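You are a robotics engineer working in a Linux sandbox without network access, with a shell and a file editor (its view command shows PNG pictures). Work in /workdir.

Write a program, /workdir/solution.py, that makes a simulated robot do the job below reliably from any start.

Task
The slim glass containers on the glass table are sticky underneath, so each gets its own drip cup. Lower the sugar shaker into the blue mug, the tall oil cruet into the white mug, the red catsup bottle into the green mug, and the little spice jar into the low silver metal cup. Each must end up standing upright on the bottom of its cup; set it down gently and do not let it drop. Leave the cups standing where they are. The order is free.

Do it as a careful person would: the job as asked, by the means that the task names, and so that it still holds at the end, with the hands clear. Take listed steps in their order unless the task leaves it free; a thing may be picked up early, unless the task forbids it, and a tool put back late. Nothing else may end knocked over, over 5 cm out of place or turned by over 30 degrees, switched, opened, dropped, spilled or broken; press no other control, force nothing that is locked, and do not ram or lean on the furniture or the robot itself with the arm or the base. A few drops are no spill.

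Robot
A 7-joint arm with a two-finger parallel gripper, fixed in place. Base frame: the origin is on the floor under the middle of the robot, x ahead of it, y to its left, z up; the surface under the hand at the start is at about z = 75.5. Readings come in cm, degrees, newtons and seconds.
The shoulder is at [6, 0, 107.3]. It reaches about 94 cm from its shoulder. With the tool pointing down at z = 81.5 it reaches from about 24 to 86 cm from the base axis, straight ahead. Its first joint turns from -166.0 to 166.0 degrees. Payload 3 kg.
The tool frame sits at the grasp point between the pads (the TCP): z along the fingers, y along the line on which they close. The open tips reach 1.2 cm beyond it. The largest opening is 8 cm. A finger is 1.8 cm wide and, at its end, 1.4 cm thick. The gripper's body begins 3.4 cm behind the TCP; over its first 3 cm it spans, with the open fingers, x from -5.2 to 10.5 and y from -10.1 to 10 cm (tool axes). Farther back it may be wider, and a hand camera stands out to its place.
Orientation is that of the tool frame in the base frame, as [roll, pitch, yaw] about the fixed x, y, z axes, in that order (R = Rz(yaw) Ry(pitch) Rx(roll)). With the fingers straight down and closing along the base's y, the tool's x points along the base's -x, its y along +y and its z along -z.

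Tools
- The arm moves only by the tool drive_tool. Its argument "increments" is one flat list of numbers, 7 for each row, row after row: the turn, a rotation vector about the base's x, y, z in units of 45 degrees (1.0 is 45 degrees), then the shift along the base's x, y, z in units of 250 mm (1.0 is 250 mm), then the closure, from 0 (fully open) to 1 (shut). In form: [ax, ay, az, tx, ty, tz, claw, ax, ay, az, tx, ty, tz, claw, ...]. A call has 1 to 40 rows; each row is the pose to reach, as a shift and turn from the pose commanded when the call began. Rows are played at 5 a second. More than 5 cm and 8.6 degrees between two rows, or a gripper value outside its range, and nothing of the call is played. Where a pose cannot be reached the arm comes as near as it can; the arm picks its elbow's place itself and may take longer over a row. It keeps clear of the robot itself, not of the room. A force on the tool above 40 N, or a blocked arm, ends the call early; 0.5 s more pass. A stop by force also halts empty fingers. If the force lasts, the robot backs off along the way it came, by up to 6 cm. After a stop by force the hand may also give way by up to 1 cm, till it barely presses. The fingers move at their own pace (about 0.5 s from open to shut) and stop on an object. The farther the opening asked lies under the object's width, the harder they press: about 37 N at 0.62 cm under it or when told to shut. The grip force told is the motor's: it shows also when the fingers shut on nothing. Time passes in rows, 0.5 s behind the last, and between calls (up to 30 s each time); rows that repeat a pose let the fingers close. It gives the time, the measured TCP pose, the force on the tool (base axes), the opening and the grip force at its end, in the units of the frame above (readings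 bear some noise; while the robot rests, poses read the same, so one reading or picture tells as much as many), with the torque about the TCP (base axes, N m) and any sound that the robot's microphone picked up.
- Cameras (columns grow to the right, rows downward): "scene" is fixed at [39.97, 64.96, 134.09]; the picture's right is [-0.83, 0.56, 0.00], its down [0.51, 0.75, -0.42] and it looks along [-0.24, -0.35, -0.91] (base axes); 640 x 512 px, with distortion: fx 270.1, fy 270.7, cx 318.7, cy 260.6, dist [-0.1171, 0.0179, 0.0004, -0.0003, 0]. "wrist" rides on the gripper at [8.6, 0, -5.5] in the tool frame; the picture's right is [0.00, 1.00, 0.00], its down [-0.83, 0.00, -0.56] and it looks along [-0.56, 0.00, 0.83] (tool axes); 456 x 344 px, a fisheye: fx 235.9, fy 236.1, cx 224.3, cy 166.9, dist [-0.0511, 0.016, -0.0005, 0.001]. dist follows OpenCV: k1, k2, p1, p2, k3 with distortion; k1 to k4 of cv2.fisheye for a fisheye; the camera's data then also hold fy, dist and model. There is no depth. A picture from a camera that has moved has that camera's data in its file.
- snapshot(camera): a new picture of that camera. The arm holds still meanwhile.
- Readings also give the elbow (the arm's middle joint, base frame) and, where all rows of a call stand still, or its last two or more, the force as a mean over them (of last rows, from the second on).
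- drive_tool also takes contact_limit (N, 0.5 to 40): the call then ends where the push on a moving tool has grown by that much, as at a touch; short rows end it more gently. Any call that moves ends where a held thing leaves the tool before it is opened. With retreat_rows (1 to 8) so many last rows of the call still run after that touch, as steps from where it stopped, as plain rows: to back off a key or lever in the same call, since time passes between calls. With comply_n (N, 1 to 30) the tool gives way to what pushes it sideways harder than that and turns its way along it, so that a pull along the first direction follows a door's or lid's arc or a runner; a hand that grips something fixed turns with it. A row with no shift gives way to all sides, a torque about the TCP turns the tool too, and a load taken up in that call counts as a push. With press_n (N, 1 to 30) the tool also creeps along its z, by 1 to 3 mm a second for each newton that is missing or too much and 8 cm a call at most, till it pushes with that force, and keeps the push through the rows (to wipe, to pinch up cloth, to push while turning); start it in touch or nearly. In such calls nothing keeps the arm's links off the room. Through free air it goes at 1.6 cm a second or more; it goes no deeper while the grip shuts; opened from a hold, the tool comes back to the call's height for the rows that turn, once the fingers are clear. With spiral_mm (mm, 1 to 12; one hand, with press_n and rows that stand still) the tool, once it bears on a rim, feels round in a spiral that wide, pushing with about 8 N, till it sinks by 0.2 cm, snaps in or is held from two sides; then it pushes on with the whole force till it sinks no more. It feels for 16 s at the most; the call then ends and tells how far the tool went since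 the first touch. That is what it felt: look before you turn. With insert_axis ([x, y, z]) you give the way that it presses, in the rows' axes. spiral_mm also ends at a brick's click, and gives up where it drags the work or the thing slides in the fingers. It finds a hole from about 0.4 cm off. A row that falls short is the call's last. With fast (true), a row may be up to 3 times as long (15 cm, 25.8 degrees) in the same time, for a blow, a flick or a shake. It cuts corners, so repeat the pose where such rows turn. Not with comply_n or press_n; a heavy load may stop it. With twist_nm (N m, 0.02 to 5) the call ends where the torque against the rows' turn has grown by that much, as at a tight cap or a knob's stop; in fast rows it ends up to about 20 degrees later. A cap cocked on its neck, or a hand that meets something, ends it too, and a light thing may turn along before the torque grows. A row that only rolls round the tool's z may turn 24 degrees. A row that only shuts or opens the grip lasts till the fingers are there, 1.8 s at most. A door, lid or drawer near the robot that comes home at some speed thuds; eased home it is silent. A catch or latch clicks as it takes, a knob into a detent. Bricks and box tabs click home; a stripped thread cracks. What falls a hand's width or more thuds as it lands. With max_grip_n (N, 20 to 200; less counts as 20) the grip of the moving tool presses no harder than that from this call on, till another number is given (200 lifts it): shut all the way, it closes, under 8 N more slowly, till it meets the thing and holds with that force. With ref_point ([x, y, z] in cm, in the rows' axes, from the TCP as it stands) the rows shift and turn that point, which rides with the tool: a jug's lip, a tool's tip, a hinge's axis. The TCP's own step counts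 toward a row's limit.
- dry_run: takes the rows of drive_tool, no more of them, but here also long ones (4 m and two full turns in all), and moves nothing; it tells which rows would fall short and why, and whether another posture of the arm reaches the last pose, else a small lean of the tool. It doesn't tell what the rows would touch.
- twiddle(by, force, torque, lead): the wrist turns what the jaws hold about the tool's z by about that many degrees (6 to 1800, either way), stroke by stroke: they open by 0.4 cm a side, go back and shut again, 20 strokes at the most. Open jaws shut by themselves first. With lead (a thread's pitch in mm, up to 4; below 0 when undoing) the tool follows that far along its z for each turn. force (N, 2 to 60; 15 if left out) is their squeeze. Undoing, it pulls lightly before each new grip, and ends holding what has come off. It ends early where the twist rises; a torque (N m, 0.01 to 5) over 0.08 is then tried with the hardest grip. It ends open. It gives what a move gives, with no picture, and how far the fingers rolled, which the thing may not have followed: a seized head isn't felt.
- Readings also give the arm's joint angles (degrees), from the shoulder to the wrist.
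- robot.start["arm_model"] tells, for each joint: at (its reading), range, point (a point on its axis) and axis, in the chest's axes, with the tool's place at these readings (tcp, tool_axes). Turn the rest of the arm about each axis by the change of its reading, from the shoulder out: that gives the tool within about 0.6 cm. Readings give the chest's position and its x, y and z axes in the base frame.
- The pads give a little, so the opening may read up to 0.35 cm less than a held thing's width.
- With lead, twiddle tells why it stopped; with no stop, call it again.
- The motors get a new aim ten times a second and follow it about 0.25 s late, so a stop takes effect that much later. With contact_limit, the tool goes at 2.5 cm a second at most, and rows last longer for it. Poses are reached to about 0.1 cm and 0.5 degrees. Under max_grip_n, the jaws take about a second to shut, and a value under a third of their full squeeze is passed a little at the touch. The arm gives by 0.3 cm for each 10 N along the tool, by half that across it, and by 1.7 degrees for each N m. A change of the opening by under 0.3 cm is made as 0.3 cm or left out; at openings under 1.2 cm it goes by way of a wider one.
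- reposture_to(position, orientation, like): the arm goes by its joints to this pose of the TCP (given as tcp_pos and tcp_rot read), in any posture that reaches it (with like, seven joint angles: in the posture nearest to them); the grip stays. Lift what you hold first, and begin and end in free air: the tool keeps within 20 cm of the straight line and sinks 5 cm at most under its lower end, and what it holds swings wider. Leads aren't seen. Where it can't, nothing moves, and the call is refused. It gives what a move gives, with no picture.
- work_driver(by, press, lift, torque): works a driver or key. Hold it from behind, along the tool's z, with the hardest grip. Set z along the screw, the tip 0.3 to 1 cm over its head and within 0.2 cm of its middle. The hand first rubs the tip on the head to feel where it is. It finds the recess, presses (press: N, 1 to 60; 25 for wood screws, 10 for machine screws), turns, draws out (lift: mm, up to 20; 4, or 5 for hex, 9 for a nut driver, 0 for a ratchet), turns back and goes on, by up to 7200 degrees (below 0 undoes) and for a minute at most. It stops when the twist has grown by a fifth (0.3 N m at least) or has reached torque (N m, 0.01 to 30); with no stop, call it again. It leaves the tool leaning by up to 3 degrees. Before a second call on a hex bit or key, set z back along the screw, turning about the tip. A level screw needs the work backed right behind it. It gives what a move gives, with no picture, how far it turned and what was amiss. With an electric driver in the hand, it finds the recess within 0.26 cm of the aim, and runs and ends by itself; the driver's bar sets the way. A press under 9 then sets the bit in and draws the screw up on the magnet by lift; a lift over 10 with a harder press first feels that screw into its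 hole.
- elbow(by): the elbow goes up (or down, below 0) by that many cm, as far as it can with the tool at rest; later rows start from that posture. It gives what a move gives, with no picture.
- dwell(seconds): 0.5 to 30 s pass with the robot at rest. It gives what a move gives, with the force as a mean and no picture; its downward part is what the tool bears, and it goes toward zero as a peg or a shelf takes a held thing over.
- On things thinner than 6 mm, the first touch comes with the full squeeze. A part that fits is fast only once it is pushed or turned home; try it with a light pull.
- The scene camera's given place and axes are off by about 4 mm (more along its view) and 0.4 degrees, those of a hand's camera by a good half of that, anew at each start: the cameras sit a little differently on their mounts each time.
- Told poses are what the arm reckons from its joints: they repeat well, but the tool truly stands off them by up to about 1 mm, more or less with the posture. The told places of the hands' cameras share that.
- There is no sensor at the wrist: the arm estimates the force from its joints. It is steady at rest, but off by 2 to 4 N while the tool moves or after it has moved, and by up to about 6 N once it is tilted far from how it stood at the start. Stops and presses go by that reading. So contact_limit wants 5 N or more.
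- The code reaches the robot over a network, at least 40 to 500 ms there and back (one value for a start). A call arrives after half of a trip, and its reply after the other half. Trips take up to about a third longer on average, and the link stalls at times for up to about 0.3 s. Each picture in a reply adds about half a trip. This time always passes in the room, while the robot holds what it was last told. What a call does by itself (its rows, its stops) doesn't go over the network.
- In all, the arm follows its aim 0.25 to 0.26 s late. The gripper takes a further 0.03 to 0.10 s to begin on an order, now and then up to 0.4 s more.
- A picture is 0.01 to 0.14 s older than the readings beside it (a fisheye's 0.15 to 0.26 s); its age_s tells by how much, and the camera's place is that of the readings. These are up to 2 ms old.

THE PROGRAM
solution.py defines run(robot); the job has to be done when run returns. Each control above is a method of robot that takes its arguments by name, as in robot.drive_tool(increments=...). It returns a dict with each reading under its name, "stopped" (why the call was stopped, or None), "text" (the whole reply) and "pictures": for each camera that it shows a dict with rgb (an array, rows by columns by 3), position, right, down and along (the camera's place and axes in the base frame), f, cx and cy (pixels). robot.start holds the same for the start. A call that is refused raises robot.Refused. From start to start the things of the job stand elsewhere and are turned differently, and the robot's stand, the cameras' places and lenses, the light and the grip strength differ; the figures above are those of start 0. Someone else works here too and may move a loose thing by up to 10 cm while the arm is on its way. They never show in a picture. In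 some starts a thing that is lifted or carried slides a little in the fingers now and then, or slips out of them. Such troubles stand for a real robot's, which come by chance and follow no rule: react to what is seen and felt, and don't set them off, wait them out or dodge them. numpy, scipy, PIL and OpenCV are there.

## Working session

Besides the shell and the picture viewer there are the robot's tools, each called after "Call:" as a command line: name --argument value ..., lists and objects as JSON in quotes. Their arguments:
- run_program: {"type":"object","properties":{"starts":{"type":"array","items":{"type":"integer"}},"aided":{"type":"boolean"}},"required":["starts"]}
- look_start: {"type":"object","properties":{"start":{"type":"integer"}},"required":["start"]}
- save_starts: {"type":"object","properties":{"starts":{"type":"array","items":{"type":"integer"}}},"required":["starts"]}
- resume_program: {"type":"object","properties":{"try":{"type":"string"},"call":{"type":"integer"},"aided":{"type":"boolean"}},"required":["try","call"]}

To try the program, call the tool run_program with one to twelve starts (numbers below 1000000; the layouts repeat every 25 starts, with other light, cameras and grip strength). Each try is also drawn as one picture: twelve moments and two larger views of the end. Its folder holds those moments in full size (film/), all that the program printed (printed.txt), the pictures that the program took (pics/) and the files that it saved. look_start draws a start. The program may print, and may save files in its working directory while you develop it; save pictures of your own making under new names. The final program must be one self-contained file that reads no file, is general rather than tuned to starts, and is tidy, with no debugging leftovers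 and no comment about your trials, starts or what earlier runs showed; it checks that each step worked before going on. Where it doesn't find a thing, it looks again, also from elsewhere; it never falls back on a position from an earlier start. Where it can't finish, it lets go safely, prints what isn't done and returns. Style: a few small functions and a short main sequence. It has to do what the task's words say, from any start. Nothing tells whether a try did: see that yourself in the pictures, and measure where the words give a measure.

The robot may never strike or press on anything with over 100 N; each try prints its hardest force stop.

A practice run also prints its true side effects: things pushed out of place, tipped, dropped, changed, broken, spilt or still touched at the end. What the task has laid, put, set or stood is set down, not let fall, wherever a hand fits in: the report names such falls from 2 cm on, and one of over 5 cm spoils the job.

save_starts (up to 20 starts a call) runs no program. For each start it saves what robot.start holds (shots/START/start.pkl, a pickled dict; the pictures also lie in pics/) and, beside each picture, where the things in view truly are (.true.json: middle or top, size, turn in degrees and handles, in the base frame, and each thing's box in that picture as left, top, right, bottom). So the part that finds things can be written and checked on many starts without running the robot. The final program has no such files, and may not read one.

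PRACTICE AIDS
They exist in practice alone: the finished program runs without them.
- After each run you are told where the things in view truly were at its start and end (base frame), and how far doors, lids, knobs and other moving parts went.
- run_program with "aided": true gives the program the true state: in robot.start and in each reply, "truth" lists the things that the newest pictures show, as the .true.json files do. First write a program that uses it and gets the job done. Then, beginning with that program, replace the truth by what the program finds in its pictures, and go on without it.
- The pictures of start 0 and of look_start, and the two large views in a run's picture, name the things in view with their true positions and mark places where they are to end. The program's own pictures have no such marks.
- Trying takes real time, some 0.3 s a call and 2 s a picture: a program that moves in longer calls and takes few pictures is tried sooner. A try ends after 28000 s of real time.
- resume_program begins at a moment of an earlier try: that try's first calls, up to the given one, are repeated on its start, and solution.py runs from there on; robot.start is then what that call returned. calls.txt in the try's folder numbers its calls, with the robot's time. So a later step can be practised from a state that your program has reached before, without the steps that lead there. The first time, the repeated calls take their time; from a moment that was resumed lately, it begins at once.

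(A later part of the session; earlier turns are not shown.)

```bash
cd /workdir; ls -R runs/004_start1; cat runs/004_start1/calls.txt; head -c 9000 runs/004_start1/printed.txt
```

```text
runs/004_start1:
calls.txt
film
film.png
pics
printed.txt
solution.py

runs/004_start1/film:
00_0s.png
01_3s.png
02_5s.png
03_5s.png
04_7s.png
05_9s.png
06_11s.png
07_14s.png
08_18s.png
09_18s.png
10_20s.png
11_24s.png

runs/004_start1/pics:
000_scene.json
000_scene.png
000_wrist.json
000_wrist.png
004_wrist.json
004_wrist.png
005_scene.json
005_scene.png
007_scene.json
007_scene.png
009_scene.json
009_scene.png
011_scene.json
011_scene.png
013_scene.json
013_scene.png
015_scene.json
015_scene.png
017_scene.json
017_scene.png
019_scene.json
019_scene.png
1 1.3 s drive_tool
2 1.6 s dry_run
3 1.9 s dry_run
4 2.2 s snapshot
5 2.7 s snapshot
6 4.2 s reposture_to
7 4.5 s snapshot
8 6.6 s reposture_to
9 6.9 s snapshot
10 9.0 s reposture_to
11 9.3 s snapshot
12 11.2 s reposture_to
13 11.5 s snapshot
14 13.9 s reposture_to
15 14.2 s snapshot
16 17.2 s reposture_to
17 17.5 s snapshot
18 19.6 s reposture_to
19 19.9 s snapshot
20 21.6 s elbow
21 23.4 s dwell
['Refused', 'start']
===== drive ['stopped', 'text', 't', 'tcp_pos', 'tcp_rot', 'ft_force', 'torque', 'opening', 'finger_force', 'joint angles', 'elbow', "joints allow a turn about the tool's z of", 'chest position', 'chest axes', 'truth', 'pictures'] []
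t: 1.3
tcp_pos: [49.64, -1.16, 115.57]
tcp_rot: [180.0, 0.0, 180.0]
ft_force: [0.2, -0.7, 0.1]
torque: [0.04, 0.03, -0.05]
opening: 8.01
finger_force: 0.0
joint angles: [-1.1, -22.2, -0.3, 129.3, -0.1, 72.9, -1.4]
elbow: [1.71, -0.0, 139.7]
joints allow a turn about the tool's z of: [130.0, -260.0]
chest position: [0.0, 0.01, 107.3]
chest axes: [[1.0, 0.0, 0.0], [0.0, 1.0, 0.0], [0.0, 0.0, 1.0]]
===== dry ['stopped', 'text', 'would fall short', 'truth', 'pictures'] []
would fall short: row 2 (row 2: the arm is stretched; short by 33.2 cm and 0.0 degrees; no clear posture reaches the last pose from here)
{'stopped': None, 'text': 'would fall short: row 2 (row 2: the arm is stretched; short by 33.2 cm and 0.0 degrees; no clear posture reaches the last pose from here)', 'would fall short': 'row 2 (row 2: the arm is stretched; short by 33.2 cm and 0.0 degrees; no clear posture reaches the last pose from here)', 'truth': [{'name': 'sugar shaker', 'centre': [38.5, 8.3, 82.2], 'size': [5.8, 5.8, 13.5], 'yaw': 43.0, 'tilt': 0, 'foot_top_z': [75.5, 89.0]}, {'name': 'spice jar', 'centre': [23.1, 56.4, 80.5], 'size': [4.5, 4.3, 10.0], 'yaw': -21.0, 'tilt': 0, 'foot_top_z': [75.5, 85.5]}, {'name': 'grounds cup', 'top': [75.8, 56.0, 75.9], 'size': [4.4, 4.4], 'yaw': -156.0}, {'name': 'oil cruet', 'centre': [28.0, 31.7, 86.5], 'size': [5.6, 5.3, 22.0], 'yaw': 135.0, 'tilt': 0, 'foot_top_z': [75.5, 97.5]}, {'name': 'catsup bottle', 'centre': [26.9, 41.0, 86.1], 'size': [6.6, 6.6, 21.2], 'yaw': 135.0, 'tilt': 0, 'foot_top_z': [75.5, 96.7]}, {'name': 'mug', 'top': [42.3, 43.8, 76.1], 'size': [5.1, 5.1], 'yaw': -38.0}, {'name': 'shaker cap', 'centre': [38.5, 8.3, 88.5], 'size': [5.0, 4.9, 1.6], 'yaw': 43.0, 'tilt': 0, 'foot_top_z': [87.7, 89.3]}, {'name': 'mug', 'centre': [53.8, 16.5, 80.3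], 'size': [11.3, 7.8, 9.5], 'yaw': 142.0, 'tilt': 0, 'foot_top_z': [75.5, 85.0]}, {'name': 'shopping list', 'centre': [53.0, -4.9, 75.6], 'corners': [[45.6, -5.1, 75.5], [56.6, -11.4, 75.5], [60.4, -4.8, 75.5], [49.4, 1.5, 75.5]], 'top_z': 75.6, 'own_corners': [[60.4, -4.8, 75.5], [49.4, 1.5, 75.5], [45.6, -5.1, 75.5], [56.6, -11.4, 75.5]], 'lies_open': 1.0}, {'name': 'cruet stopper', 'centre': [28.0, 31.7, 100.8], 'size': [3.0, 3.0, 6.5], 'yaw': 135.0, 'tilt': 0, 'foot_top_z': [97.5, 104.0]}], 'pictures': {}}
===== dry ['stopped', 'text', 'every row is in reach', 'truth', 'pictures'] []
every row is in reach
{'stopped': None, 'text': 'every row is in reach', 'every row is in reach': '', 'truth': [{'name': 'sugar shaker', 'centre': [38.5, 8.3, 82.2], 'size': [5.8, 5.8, 13.5], 'yaw': 43.0, 'tilt': 0, 'foot_top_z': [75.5, 89.0]}, {'name': 'spice jar', 'centre': [23.1, 56.4, 80.5], 'size': [4.5, 4.3, 10.0], 'yaw': -21.0, 'tilt': 0, 'foot_top_z': [75.5, 85.5]}, {'name': 'grounds cup', 'top': [75.8, 56.0, 75.9], 'size': [4.4, 4.4], 'yaw': -156.0}, {'name': 'oil cruet', 'centre': [28.0, 31.7, 86.5], 'size': [5.6, 5.3, 22.0], 'yaw': 135.0, 'tilt': 0, 'foot_top_z': [75.5, 97.5]}, {'name': 'catsup bottle', 'centre': [26.9, 41.0, 86.1], 'size': [6.6, 6.6, 21.2], 'yaw': 135.0, 'tilt': 0, 'foot_top_z': [75.5, 96.7]}, {'name': 'mug', 'top': [42.3, 43.8, 76.1], 'size': [5.1, 5.1], 'yaw': -38.0}, {'name': 'shaker cap', 'centre': [38.5, 8.3, 88.5], 'size': [5.0, 4.9, 1.6], 'yaw': 43.0, 'tilt': 0, 'foot_top_z': [87.7, 89.3]}, {'name': 'mug', 'centre': [53.8, 16.5, 80.3], 'size': [11.3, 7.8, 9.5], 'yaw': 142.0, 'tilt': 0, 'foot_top_z': [75.5, 85.0]}, {'name': 'shopping list', 'centre': [53.0, -4.9, 75.6], 'corners': [[45.6, -5.1, 75.5], [56.6, -11.4, 75.5], [60.4, -4.8, 75.5], [49.4, 1.5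, 75.5]], 'top_z': 75.6, 'own_corners': [[60.4, -4.8, 75.5], [49.4, 1.5, 75.5], [45.6, -5.1, 75.5], [56.6, -11.4, 75.5]], 'lies_open': 1.0}, {'name': 'cruet stopper', 'centre': [28.0, 31.7, 100.8], 'size': [3.0, 3.0, 6.5], 'yaw': 135.0, 'tilt': 0, 'foot_top_z': [97.5, 104.0]}], 'pictures': {}}
===== snap ['stopped', 'text', 'taken', 'truth', 'pictures'] ['wrist']
taken
[{'name': 'sugar shaker', 'centre': [38.5, 8.3, 82.2], 'size': [5.8, 5.8, 13.5], 'yaw': 43.0, 'tilt': 0, 'foot_top_z': [75.5, 89.0]}, {'name': 'spice jar', 'centre': [23.1, 56.4, 80.5], 'size': [4.5, 4.3, 10.0], 'yaw': -21.0, 'tilt': 0, 'foot_top_z': [75.5, 85.5]}, {'name': 'grounds cup', 'top': [75.8, 56.0, 75.9], 'size': [4.4, 4.4], 'yaw': -156.0}, {'name': 'oil cruet', 'centre': [28.0, 31.7, 86.5], 'size': [5.6, 5.3, 22.0], 'yaw': 135.0, 'tilt': 0, 'foot_top_z': [75.5, 97.5]}, {'name': 'catsup bottle', 'centre': [26.9, 41.0, 86.1], 'size': [6.6, 6.6, 21.2], 'yaw': 135.0, 'tilt': 0, 'foot_top_z': [75.5, 96.7]}, {'name': 'mug', 'top': [42.3, 43.8, 76.1], 'size': [5.1, 5.1], 'yaw': -38.0}, {'name': 'shaker cap', 'centre': [38.5, 8.3, 88.5], 'size': [5.0, 4.9, 1.6], 'yaw': 43.0, 'tilt': 0, 'foot_top_z': [87.7, 89.3]}, {'name': 'mug', 'centre': [53.8, 16.5, 80.3], 'size': [11.3, 7.8, 9.5], 'yaw': 142.0, 'tilt': 0, 'foot_top_z': [75.5, 85.0]}, {'name': 'shopping list', 'centre': [53.0, -4.9, 75.6], 'corners': [[45.6, -5.1, 75.5], [56.6, -11.4, 75.5], [60.4, -4.8, 75.5], [49.4, 1.5, 75.5]], 'top_z': 75.6, 'own_corners': [[60.4, -4.8, 75.5], [49.4, 1.5, 75.5], [45.6, -5.1, 75.5], [56.6, -11.4, 75.5]], 'lies_open': 1.0}, {'name': 'cruet stopper', 'centre': [28.0, 31.7, 100.8], 'size': [3.0, 3.0, 6.5], 'yaw': 135.0, 'tilt': 0, 'foot_top_z': [97.5, 104.0]}]
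===== snap ['stopped', 'text', 'taken', 'truth', 'pictures'] ['scene']
taken
[{'name': 'sugar shaker', 'centre': [38.5, 8.3, 82.2], 'size': [5.8, 5.8, 13.5], 'yaw': 43.0, 'tilt': 0, 'foot_top_z': [75.5, 89.0]}, {'name': 'spice jar', 'centre': [23.1, 56.4, 80.5], 'size': [4.5, 4.3, 10.0], 'yaw': -21.0, 'tilt': 0, 'foot_top_z': [75.5, 85.5]}, {'name': 'grounds cup', 'top': [75.8, 56.0, 75.9], 'size': [4.4, 4.4], 'yaw': -156.0}, {'name': 'oil cruet', 'centre': [28.0, 31.7, 86.5], 'size': [5.6, 5.3, 22.0], 'yaw': 135.0, 'tilt': 0, 'foot_top_z': [75.5, 97.5]}, {'name': 'catsup bottle', 'centre': [26.9, 41.0, 86.1], 'size': [6.6, 6.6, 21.2], 'yaw': 135.0, 'tilt': 0, 'foot_top_z': [75.5, 96.7]}, {'name': 'mug', 'top': [42.3, 43.8, 76.1], 'size': [5.1, 5.1], 'yaw': -38.0}, {'name': 'shaker cap', 'centre': [38.5, 8.3, 88.5], 'size': [5.0, 4.9, 1.6], 'yaw': 43.0, 'tilt': 0, 'foot_top_z': [87.7, 89.3]}, {'name': 'mug', 'centre': [53.8, 16.5, 80.3], 'size': [11.3, 7.8, 9.5], 'yaw': 142.0, 'tilt': 0, 'foot_top_z': [75.5, 85.0]}, {'name': 'shopping list', 'centre': [53.0, -4.9, 75.6], 'corners': [[45.6, -5.1, 75.5], [56.6, -11.4, 75.5], [60.4, -4.8, 75.5], [49.4, 1.5, 75.5]], 'top_z': 75.6, 'own_corners': [[60.4, -4.8, 75.5], [49.4, 1.5, 75.5], [45.6, -5.1, 75.5], [56.6, -11.4, 75.5]], 'lies_open': 1.0}, {'name': 'cruet stopper', 'centre': [28.0, 31.7, 100.8], 'size': [3.0, 3.0, 6.5], 'yaw': 135.0, 'tilt': 0, 'foot_top_z': [97.5, 104.0]}]
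===== rep ['stopped', 'text', 't', 'tcp_pos', 'tcp_rot', 'ft_force', 'torque', 'opening', 'finger_force', 'joint angles', 'elbow', 'chest position', 'chest axes', 'truth', 'pictures'] []
t: 4.2
tcp_pos: [45.02, 5.04, 125.1]
tcp_rot: [-179.9, 0.2, 180.0]
ft_force: [-0.2, 0.7, 0.3]
torque: [-0.01, -0.08, -0.15]
opening: 8.01
finger_force: 0.1
joint angles: [1.5, -29.3, 4.4, 121.3, 2.0, 87.8, 5.3]
elbow: [-2.3, 0.39, 138.88]
chest position: [0.0, 0.02, 107.3]
chest axes: [[1.0, 0.0, 0.0], [0.0, 1.0, 0.0], [0.0, 0.0, 1.0]]
===== rep ['stopped', 'text', 't', 'tcp_pos', 'tcp_rot', 'ft_force', 'torque', 'opening', 'finger_force', 'joint angles', 'elbow', 'chest position', 'chest axes', 'truth', 'pictures'] []
t: 6.6
tcp_pos: [44.97, 4.98, 124.99]
tcp_rot: [179.9, -0.2, 135.1]
ft_force: [-0.6, -0.2, 0.8]
torque: [-0.01, -0.06, -0.02]
opening: 8.01
finger_force: 0.2
joint angles: [-30.3, -33.9, 26.8, 120.9, 14.7, 90.2, 37.4]
elbow: [-2.09, 9.0, 137.61]
chest position: [0.0, 0.01, 107.3]
chest axes: [[1.0, 0.0, 0.0], [0.0, 1.0, 0.0], [0.0, 0.0, 1.0]]
===== rep ['stopped', 'text', 't', 'tcp_pos', 'tcp_rot', 'ft_force', 'torque', 'opening', 'finger_force', 'joint angles', 'elbow', 'chest position', 'chest axes', 'truth', 'pictures'] []
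t: 9.0
tcp_pos: [45.0, 4.99, 125.04]
tcp_rot: [179.9, 0.0, 89.8]
ft_force: [-0.6, -0.5, 1.0]
torque: [0.0, -0.01, -0.08]
opening: 8.01
finger_force: 0.1
joint angles: [-40.0, -37.1, 32.9, 120.5, 19.2, 91.7, 78.2]
elbow: [-1.5, 12.19, 136.71]
chest position: [0.0, 0.01, 107.3]
chest axes: [[1.0, 0.0, 0.0], [0.0, 1.0, 0.0], [0.0, 0.0, 1.0]]
===== rep ['stopped', 'text', 't', 'tcp_pos', 'tcp_rot', 'ft_force', 'torque', 'opening', 'finger_force', 'joint angles', 'elbow', 'chest position', 'chest axes', 'truth', 'pictures'] []
t: 11.2
tcp_pos: [45.0, 5.02, 124.99]
tcp_rot: [179.8, 0.2, 45.0]
ft_force: [0.3, -0.5, 1.1]
torque: [0.02, -0.03, -0.07]
opening: 8.01
finger_force: 0.3
joint angles: [-64.6, -
```

View /workdir/runs/004_start1/film.png

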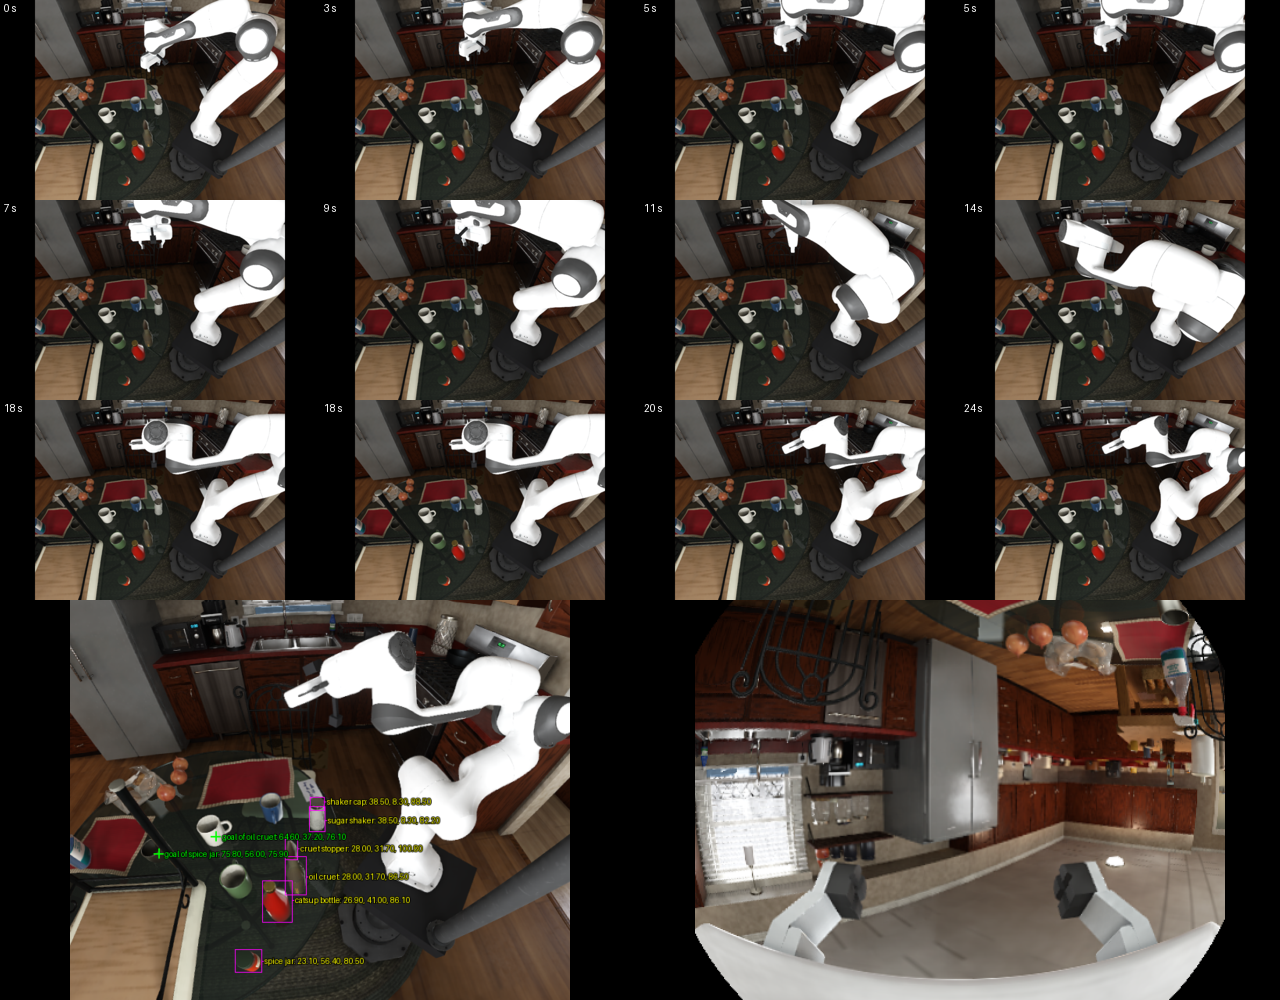

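```bash
cd /workdir; cat > dev/crop.py <<'E'
import cv2, numpy as np, pickle
def crop(im,x,y,w,h,s):
    return cv2.resize(im[y:y+h,x:x+w],None,fx=s,fy=s,interpolation=cv2.INTER_CUBIC)
def g(im,gam=0.6): return (255*(im/255.)**gam).astype(np.uint8)
L=lambda s:pickle.load(open(f'shots/{s}/start.pkl','rb'))['pictures']['scene']['rgb'][...,::-1]
a=[crop(L(7),220,60,200,200,3),crop(L(4),400,60,200,200,3),crop(L(22),440,80,200,200,3)]
b=[crop(L(20),60,30,200,200,3),crop(L(11),240,90,200,200,3),crop(L(10),340,40,200,200,3)]
cv2.imwrite('dev/o.png',g(np.vstack([np.hstack(a),np.hstack(b)])))
a=[crop(L(20),100,160,200,150,4),crop(L(11),290,230,200,150,4)]
b=[crop(L(21),120,200,200,150,4),crop(L(4),320,110,240,240,2.5)]
b[1]=cv2.copyMakeBorder(b[1],0,0,0,200,0)
cv2.imwrite('dev/o2.png',g(np.vstack([np.hstack(a),np.hstack(b)]),0.75))
E
python3 dev/crop.py
```

```text
(no output)
```

View /workdir/dev/o.png

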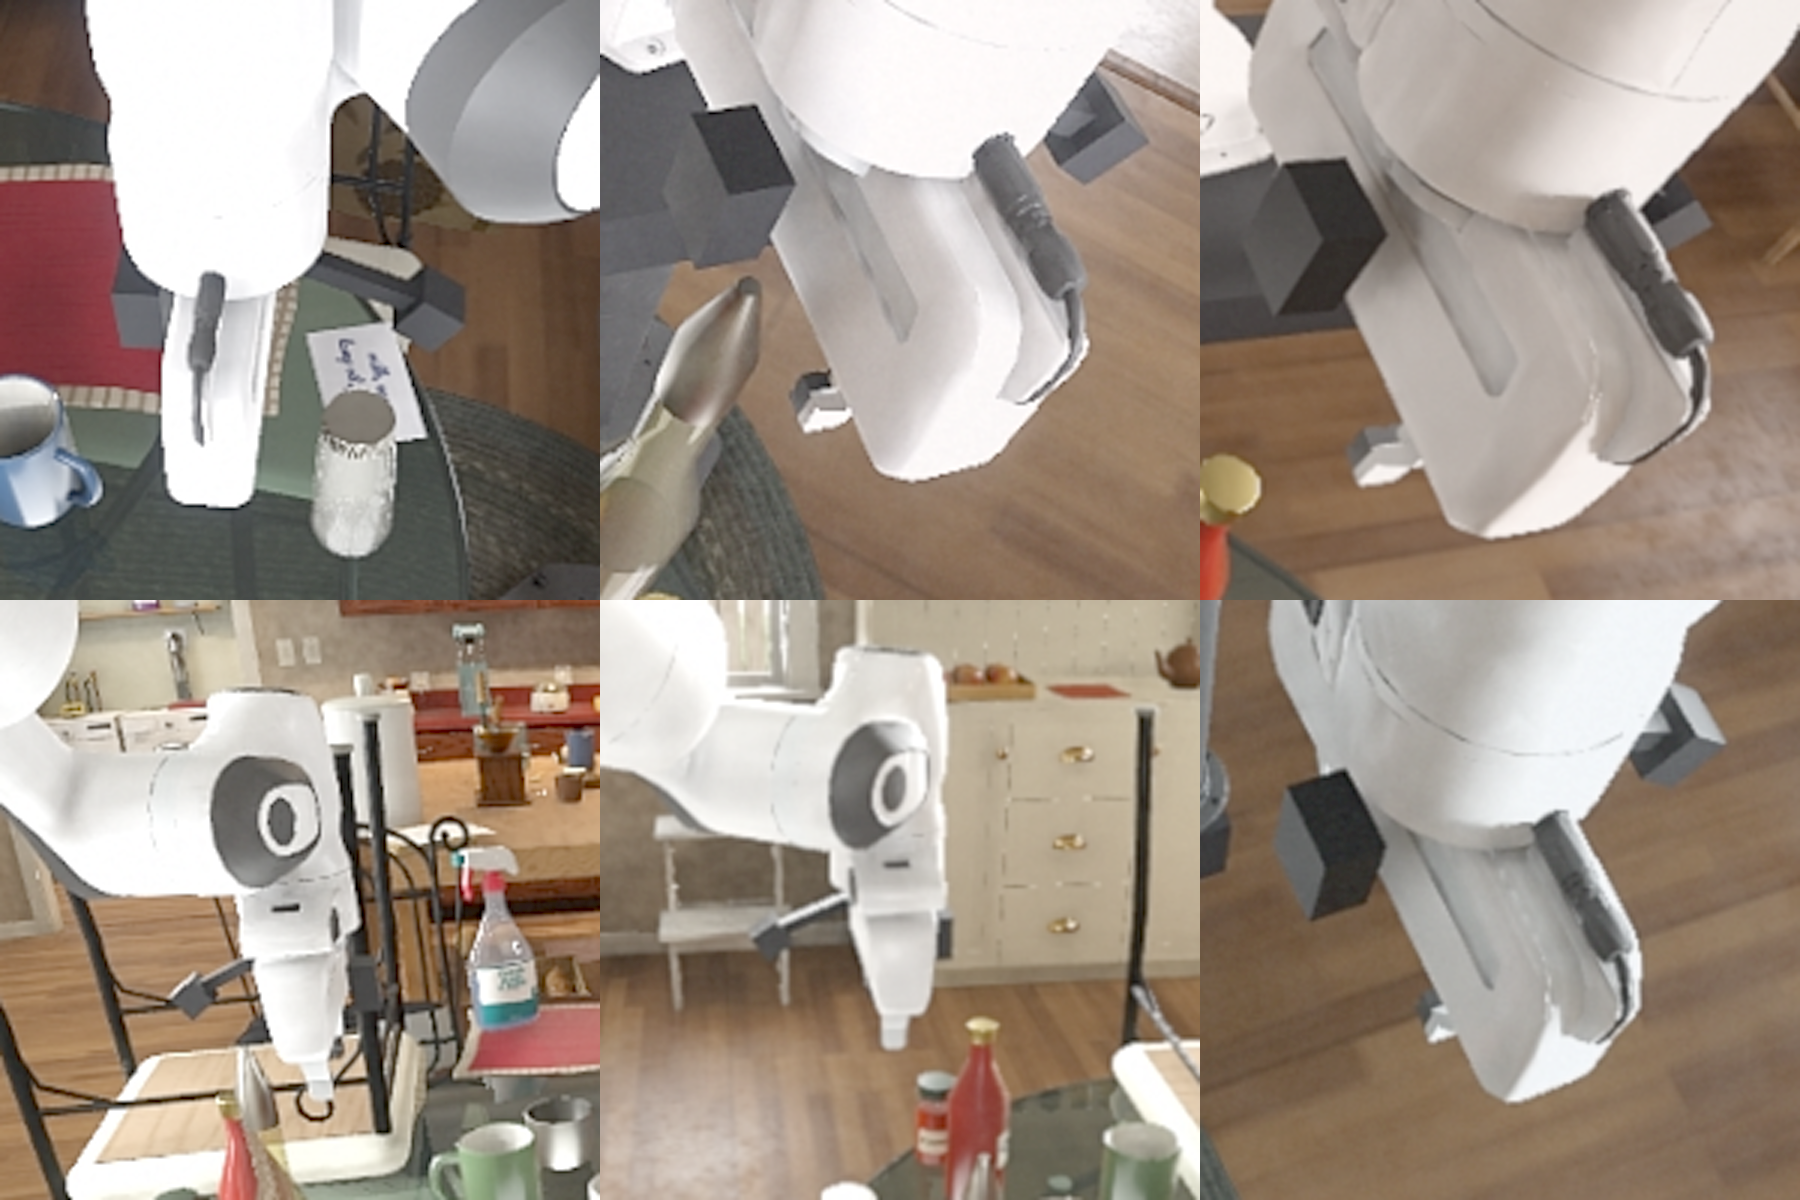

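View /workdir/dev/o2.png

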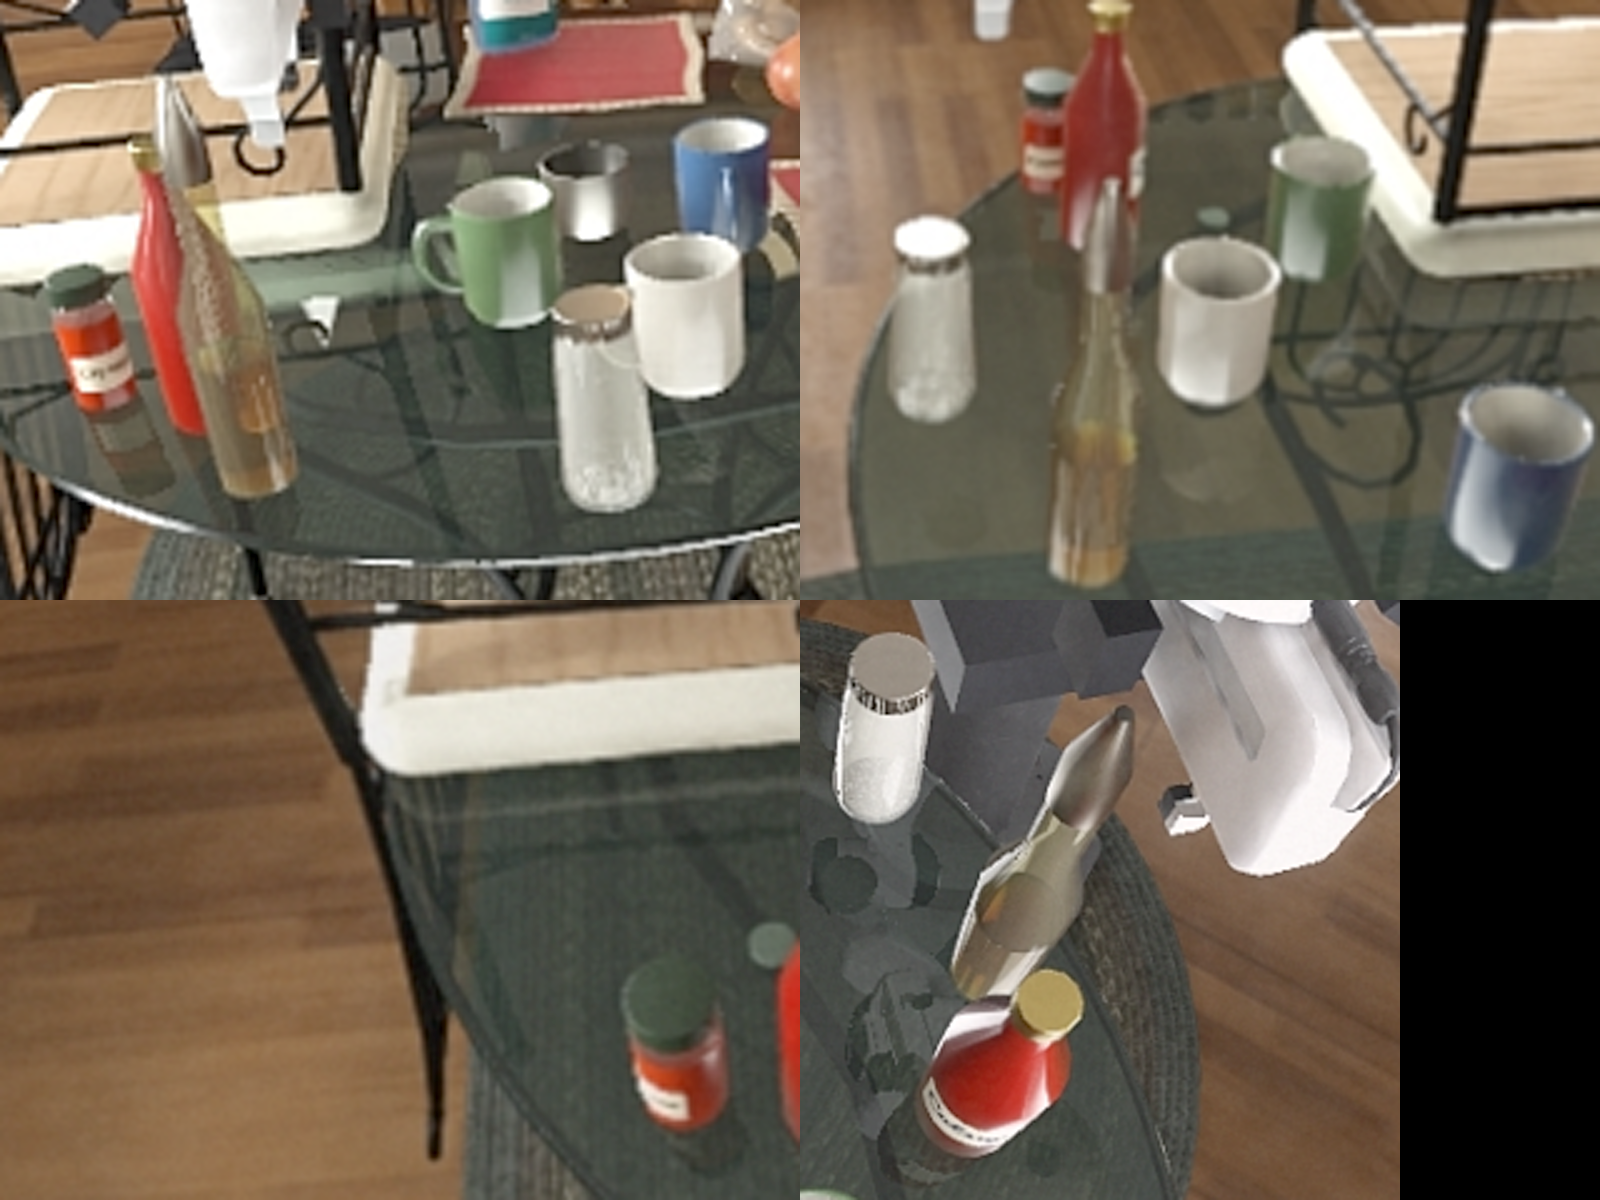

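```bash
cd /workdir; cat > dev/base.py <<'E'
import numpy as np, pickle, json
from scipy.spatial.transform import Rotation as Rot

def frame(az, tilt=0, flip=False):
    R = Rot.from_euler('ZY', [az, -tilt], degrees=True) * Rot.from_euler('y', 180, degrees=True)
    return R * Rot.from_euler('z', 180, degrees=True) if flip else R

class Arm:
    def __init__(s, robot):
        s.robot = robot; s.r = robot.start; s.claw = 0; s.truth = {}
        s.note(s.r)
    def note(s, r):
        for t in r.get('truth', []):
            s.truth[(t['name'], tuple(t.get('centre', t.get('top'))))] = t
    @property
    def p(s): return np.array(s.r['tcp_pos'])
    @property
    def R(s): return Rot.from_euler('xyz', s.r['tcp_rot'], degrees=True)
    @property
    def q(s): return np.array(s.r['joint angles'])
    def move(s, p, R=None, step=4.0, **kw):
        d = np.array(p) - s.p
        w = ((R if R is not None else s.R) * s.R.inv()).as_rotvec(degrees=True)
        n = int(max(np.linalg.norm(d)/step, np.linalg.norm(w)/7)) + 1
        rows = [[*(w*k/n/45), *(d*k/n/25), s.claw] for k in range(1, n+1)]
        s.r = s.robot.drive_tool(increments=[float(v) for v in np.ravel(rows)], **kw)
        if s.r['stopped']: print('stopped', s.r['text'])
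        return s.r
    def grip(s, c, **kw):
        s.claw = c
        s.r = s.robot.drive_tool(increments=[0,0,0,0,0,0,c]*3, **kw)
        return s.r
    def rep(s, p, R, like=None):
        kw = {} if like is None else dict(like=[float(v) for v in like])
        s.r = s.robot.reposture_to(position=[float(v) for v in p], orientation=[float(v) for v in R.as_euler('xyz', degrees=True)], **kw)
        return s.r
    def snap(s, cam='wrist'):
        r = s.robot.snapshot(camera=cam); s.note(r); s.last_truth = r.get('truth')
        return r['pictures'][cam]
def polar(r, az, z): return np.array([6 + r*np.cos(np.radians(az)), r*np.sin(np.radians(az)), z])
E
cat dev/base.py > solution.py; cat >> solution.py <<'E'
def run(robot):
    a = Arm(robot)
    a.move(a.p + [0, 0, 112 - a.p[2]])
    az0 = np.degrees(np.arctan2(a.p[1], a.p[0]-6))
    a.move(polar(38, az0, 125))
    a.move(polar(38, az0, 125), frame(az0, 5))
    log = []
    azs = [0, 25, 50, 75, 100]
    if az0 > 50: azs = azs[::-1]
    for az in azs:
        while abs(az - az0) > 1:
            az0 += np.clip(az - az0, -25, 25)
            a.move(polar(38, az0, 125), frame(az0, 5))
        p = a.snap(); log.append(dict(pic=p, q=a.q, p=a.p, R=a.R.as_matrix(), truth=a.last_truth))
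        print(az, a.q, a.p)
    p = a.snap('scene'); log.append(dict(pic=p, q=a.q, p=a.p, R=a.R.as_matrix(), truth=a.last_truth))
    pickle.dump(dict(log=log, truth=list(a.truth.values())), open('survey.pkl', 'wb'))
E
```

```text
(no output)
```

Call:
run_program --starts '[1,10,7]' --aided true

```text
start 1: the program ran to its end; ended at 15 s after 14 calls; force stops 0; side effects: none; picture: runs/005_start1/film.png
truly, at the start (base frame, cm): sugar shaker middle [38.5, 8.3, 82.2], turned 43.0 degrees; spice jar middle [23.1, 56.4, 80.5], turned -21.0 degrees; grounds cup top [75.8, 56.0, 75.9], turned -156.0 degrees; oil cruet middle [28.0, 31.7, 86.5], turned 135.0 degrees; catsup bottle middle [26.9, 41.0, 86.1], turned 135.0 degrees; mug top [42.3, 43.8, 76.1], turned -38.0 degrees; shaker cap middle [38.5, 8.3, 88.5], turned 43.0 degrees; shopping list middle [53.0, -4.9, 75.6], its own corners [[60.4, -4.8, 75.5], [49.4, 1.5, 75.5], [45.6, -5.1, 75.5], [56.6, -11.4, 75.5]], 100% lying open; mug middle [53.8, 16.5, 80.3], turned 142.0 degrees; cruet stopper middle [28.0, 31.7, 100.8], turned 135.0 degrees; quilted mat middle [79.8, 7.7, 75.7], its own corners [[83.9, 33.8, 75.8], [55.3, 2.8, 75.7], [75.5, -17.3, 75.0], [104.2, 13.6, 75.7]], 100% lying open
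truly, at the end (base frame, cm): sugar shaker middle [38.5, 8.3, 82.2], turned 43.0 degrees; mug top [55.0, 15.6, 76.1], turned 142.0 degrees; spice jar middle [23.1, 56.4, 80.5], turned -21.0 degrees; grounds cup top [75.8, 56.0, 75.9], turned -156.0 degrees; oil cruet middle [28.0, 31.7, 86.5], turned 135.0 degrees; mug top [64.6, 37.2, 76.1], turned -119.0 degrees; catsup bottle middle [26.9, 41.0, 86.1], turned 135.0 degrees; mug top [42.3, 43.8, 76.1], turned -38.0 degrees; cruet stopper middle [28.0, 31.7, 100.8], turned 135.0 degrees
0 [-8.00e-01 -3.49e+01  7.00e-01  1.27e+02  2.00e-01  8.28e+01  1.00e-01] [4.396e+01 2.000e-02 1.250e+02]
25 [ 11.3 -35.3   9.9 126.5   5.9  83.6  -6.3] [ 40.41  16.1  124.97]
50 [ 23.3 -37.3  18.6 126.4  12.1  84.5 -11.8] [ 30.44  29.13 125.04]
75 [ 36.2 -40.3  26.1 126.   18.5  86.6 -18.1] [ 15.83  36.68 125.  ]
100 [ 63.8 -39.6  24.8 126.1  16.9  86.1 -16.5] [ -0.61  37.38 124.96]

start 10: the program ran to its end; ended at 17 s after 14 calls; force stops 0; side effects: none; picture: runs/005_start10/film.png
truly, at the start (base frame, cm): sugar shaker middle [27.4, 33.5, 82.2], turned 147.0 degrees; spice jar middle [3.6, 46.7, 80.5], turned 40.0 degrees; grounds cup top [40.5, 71.3, 75.9], turned 22.0 degrees; oil cruet middle [16.5, 34.0, 86.5], turned -3.0 degrees; mug top [33.9, 48.2, 76.1], turned -130.0 degrees; catsup bottle middle [15.0, 43.0, 86.1], turned 180.0 degrees; mug top [19.4, 54.7, 76.1], turned 151.0 degrees; cruet stopper middle [16.5, 34.0, 100.8], turned -3.0 degrees; mug middle [18.1, 55.5, 80.3], turned 151.0 degrees
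truly, at the end (base frame, cm): sugar shaker middle [27.4, 33.5, 82.2], turned 147.0 degrees; mug top [48.2, 48.2, 76.1], turned 84.0 degrees; spice jar middle [3.6, 46.7, 80.5], turned 40.0 degrees; grounds cup top [40.5, 71.3, 75.9], turned 22.0 degrees; oil cruet middle [16.5, 34.0, 86.5], turned -3.0 degrees; mug top [33.9, 48.2, 76.1], turned -130.0 degrees; catsup bottle middle [15.0, 43.0, 86.1], turned 180.0 degrees; mug top [19.4, 54.7, 76.1], turned 151.0 degrees
100 [136.6 -39.7 -25.1 126.2 -17.   85.9  16.6] [ -0.58  37.48 124.94]
75 [123.8 -43.7 -32.  125.3 -23.6  89.2  23.3] [ 15.89  36.7  125.01]
50 [109.9 -49.6 -37.1 124.9 -30.1  92.9  29.8] [ 30.37  29.09 125.  ]
25 [ 95.2 -55.6 -40.6 123.8 -36.4  98.   36. ] [ 40.4   16.08 124.99]
0 [ 79.2 -62.4 -42.4 122.7 -42.  103.7  41.8] [ 4.4030e+01 -6.0000e-02  1.2497e+02]

start 7: the program ran to its end; ended at 20 s after 15 calls; force stops 0; side effects: none; picture: runs/005_start7/film.png
truly, at the start (base frame, cm): sugar shaker middle [39.4, 18.2, 82.2], turned -31.0 degrees; spice jar middle [54.3, 64.9, 80.5], turned 112.0 degrees; grounds cup top [89.9, 18.9, 75.9], turned 15.0 degrees; oil cruet middle [67.4, 34.3, 86.5], turned -171.0 degrees; mug top [57.2, 40.3, 76.1], turned -155.0 degrees; catsup bottle middle [53.0, 55.0, 86.1], turned 90.0 degrees; mug top [70.0, 49.0, 76.1], turned 90.0 degrees; shaker cap middle [39.4, 18.2, 88.5], turned -31.0 degrees; cruet stopper middle [67.4, 34.3, 100.8], turned -171.0 degrees; mug middle [55.8, 39.7, 80.3], turned -155.0 degrees; mug middle [63.5, 17.5, 80.3], turned 156.0 degrees; shopping list middle [39.0, 4.0, 75.6], its own corners [[44.3, -1.1, 75.5], [41.0, 11.1, 75.5], [33.7, 9.2, 75.5], [37.0, -3.1, 75.5]], 100% lying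 open; mug middle [70.0, 50.6, 80.3], turned 90.0 degrees
truly, at the end (base frame, cm): sugar shaker middle [39.4, 18.2, 82.2], turned -31.0 degrees; spice jar middle [54.3, 64.9, 80.5], turned 112.0 degrees; oil cruet middle [67.4, 34.3, 86.5], turned -171.0 degrees; mug top [57.2, 40.3, 76.1], turned -155.0 degrees; catsup bottle middle [53.0, 55.0, 86.1], turned 90.0 degrees; mug top [70.0, 49.0, 76.1], turned 90.0 degrees
0 [ 25.1 -37.  -17.4 126.4 -11.5  84.6  11.3] [ 4.3920e+01 -1.0000e-02  1.2507e+02]
25 [ 36.9 -35.5  -8.3 127.1  -5.5  82.8   5.3] [ 40.41  16.13 124.96]
50 [ 49.1 -34.6   0.7 126.7   0.5  83.2  -0.6] [ 30.38  29.12 124.99]
75 [ 61.1 -35.5   9.6 126.8   6.4  83.4  -5.8] [ 15.92  36.6  124.98]
100 [ 79.8 -36.   14.2 126.4   9.   83.8  -9.2] [ -0.66  37.5  125.04]
```

```bash
cd /workdir; ls runs/005_start1; cat > dev/show.py <<'E'
import sys, pickle, cv2, numpy as np
def g(im,gam=0.7): return (255*(im/255.)**gam).astype(np.uint8)
rows=[]
for d in sys.argv[1:]:
    L=pickle.load(open(d+'/survey.pkl','rb'))['log']
    rows.append(np.hstack([l['pic']['rgb'] for l in L if l['pic']['model']=='fisheye'][:5]))
cv2.imwrite('dev/o.png',g(np.vstack(rows))[...,::-1])
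E
python3 dev/show.py runs/005_start1 runs/005_start10 runs/005_start7
```

```text
calls.txt
film
film.png
pics
printed.txt
solution.py
survey.pkl
```

View /workdir/dev/o.png

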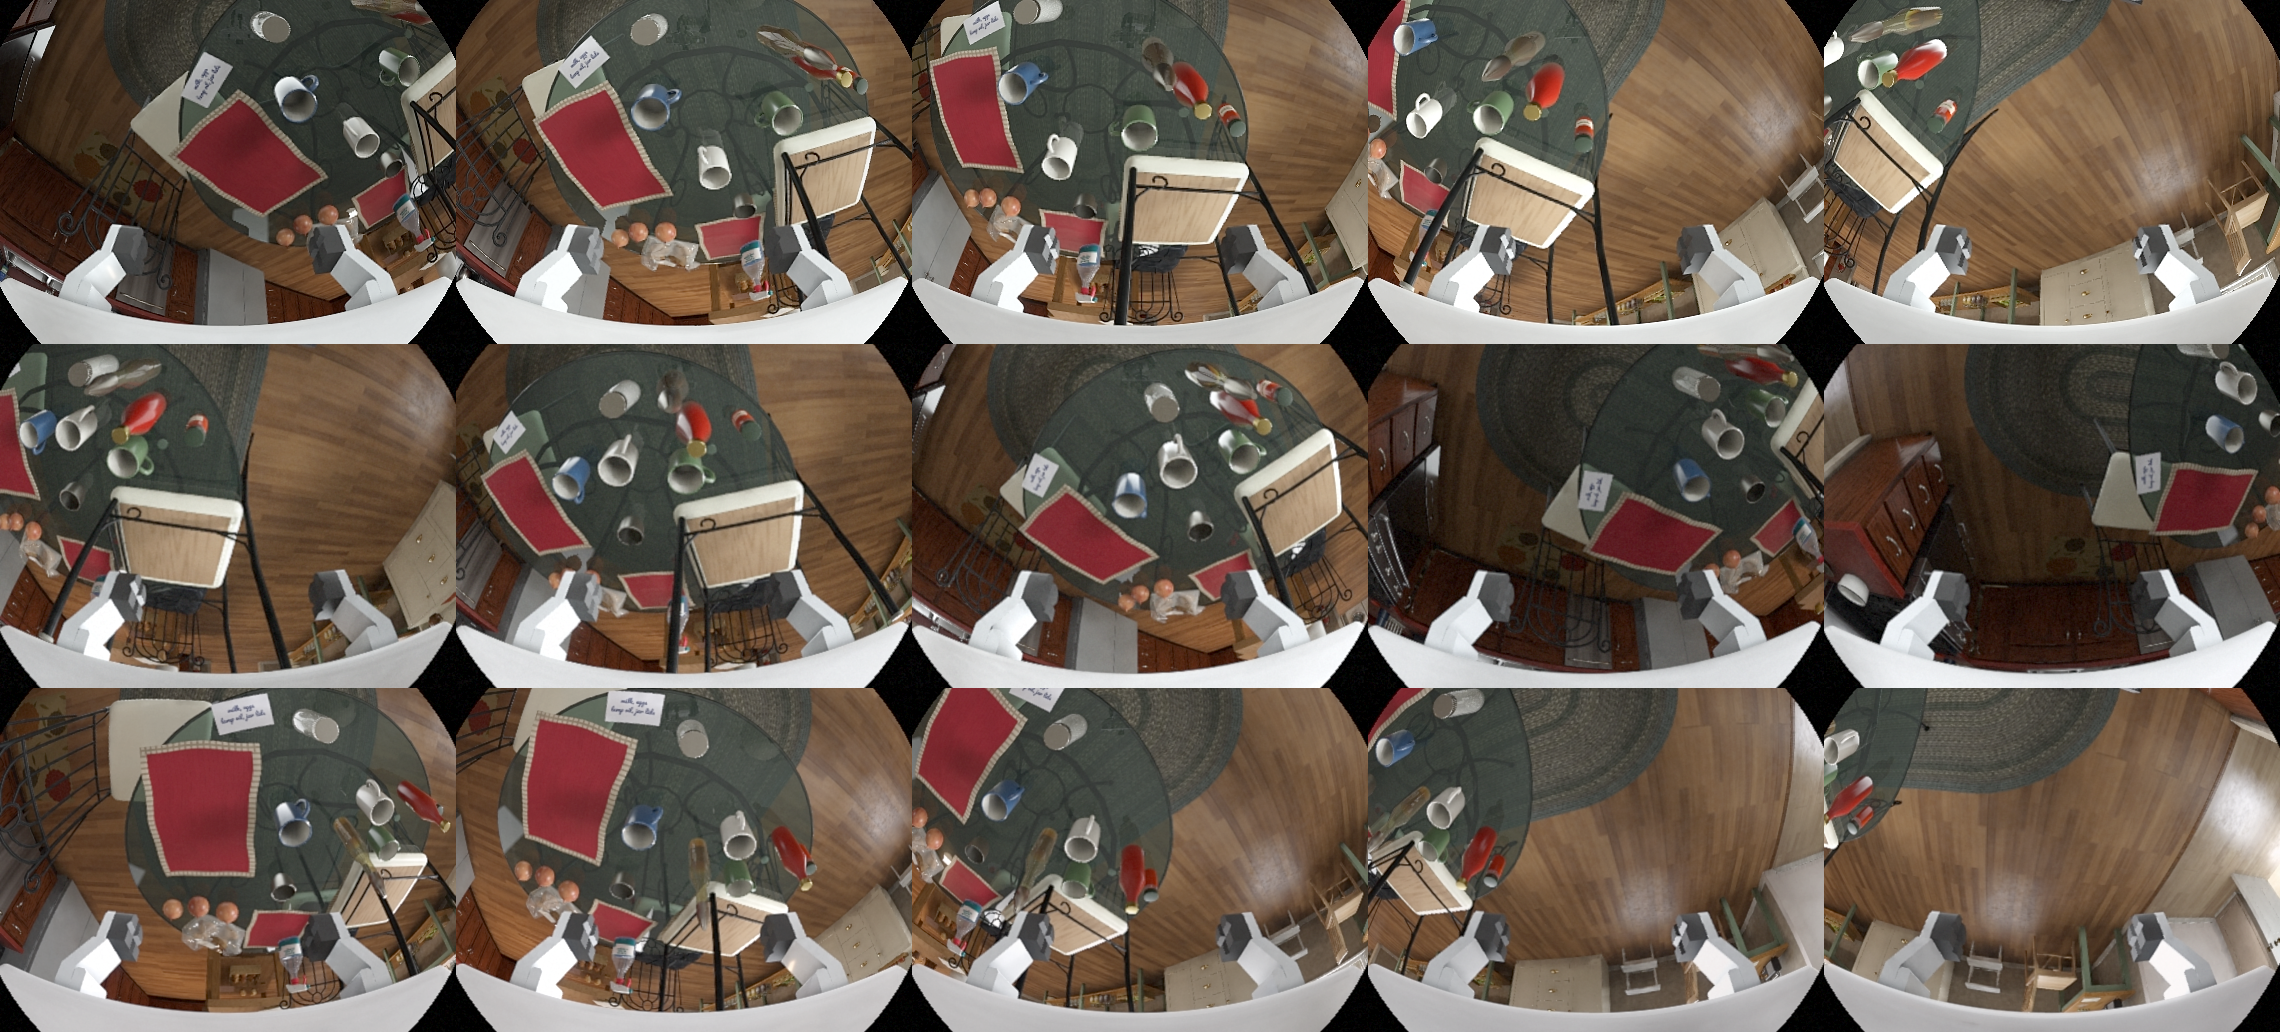

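```bash
cd /workdir; cat > dev/cam.py <<'E'
import numpy as np, cv2, pickle
def project(pic, P):
    d = np.asarray(P, float) - pic['position']
    x, y, z = d @ pic['right'], d @ pic['down'], d @ pic['along']
    k = pic['dist']
    if pic['model'] == 'fisheye':
        r = np.hypot(x, y) + 1e-9; t = np.arctan2(r, z); t2 = t*t
        s = t*(1 + t2*(k[0] + t2*(k[1] + t2*(k[2] + t2*k[3]))))/r
        u, v = x*s, y*s
    else:
        z = np.maximum(z, 1e-3); x, y = x/z, y/z; r2 = np.minimum(x*x + y*y, 6)
        s = 1 + r2*(k[0] + r2*(k[1] + r2*k[4]))
        u = x*s + 2*k[2]*x*y + k[3]*(r2 + 2*x*x); v = y*s + k[2]*(r2 + 2*y*y) + 2*k[3]*x*y
    return np.stack([pic['cx'] + pic['f']*u, pic['cy'] + pic['fy']*v], -1)
def ray(pic, uv):
    K = np.array([[pic['f'],0,pic['cx']],[0,pic['fy'],pic['cy']],[0,0,1]])
    uv = np.array(uv, float).reshape(-1,1,2)
    if pic['model']=='fisheye': n = cv2.fisheye.undistortPoints(uv, K, np.array(pic['dist'],float))
    else: n = cv2.undistortPointsIter(uv, K, np.array(pic['dist'],float), None, None, (3,50,1e-6))
    n = n.reshape(-1,2)
    d = n[:,:1]*pic['right'] + n[:,1:]*pic['down'] + pic['along']
    return d/np.linalg.norm(d,axis=1,keepdims=True)
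def tri(obs):
    A=np.zeros((3,3));b=np.zeros(3)
    for pic,uv in obs:
        d=ray(pic,uv)[0]; M=np.eye(3)-np.outer(d,d); A+=M; b+=M@pic['position']
    P=np.linalg.solve(A,b)
    return P,[np.round(project(p,P)-uv,1) for p,uv in obs]
def onplane(pic,uv,z):
    d=ray(pic,uv); return pic['position']+d*((z-pic['position'][2])/d[:,2:])
def ortho(pic, x0,x1,y0,y1,z,res):
    X,Y=np.meshgrid(np.arange(x0,x1,res),np.arange(y1,y0,-res))
    uv=project(pic,np.stack([X,Y,X*0+z],-1)).astype(np.float32)
    return cv2.remap(pic['rgb'],uv[...,0],uv[...,1],cv2.INTER_CUBIC)
def gam(im,g=0.7): return (255*(im/255.)**g).astype(np.uint8)
def save(n,im): cv2.imwrite(n,np.ascontiguousarray(im[...,::-1]))
E
cat > dev/t2.py <<'E'
import sys; sys.path.insert(0,'dev')
from cam import *
L=pickle.load(open('runs/005_start10/survey.pkl','rb'))['log']
S=pickle.load(open('shots/10/start.pkl','rb'))['pictures']
pics=[L[0]['pic'],L[1]['pic'],L[2]['pic'],S['scene'],S['wrist']]
rows=[]
for z in (79,81,83):
    rows.append(np.hstack([ortho(p,-30,40,50,120,z,0.2) for p in pics]))
save('dev/o.png',gam(np.vstack(rows)))
E
python3 dev/t2.py
```

```text
(no output)
```

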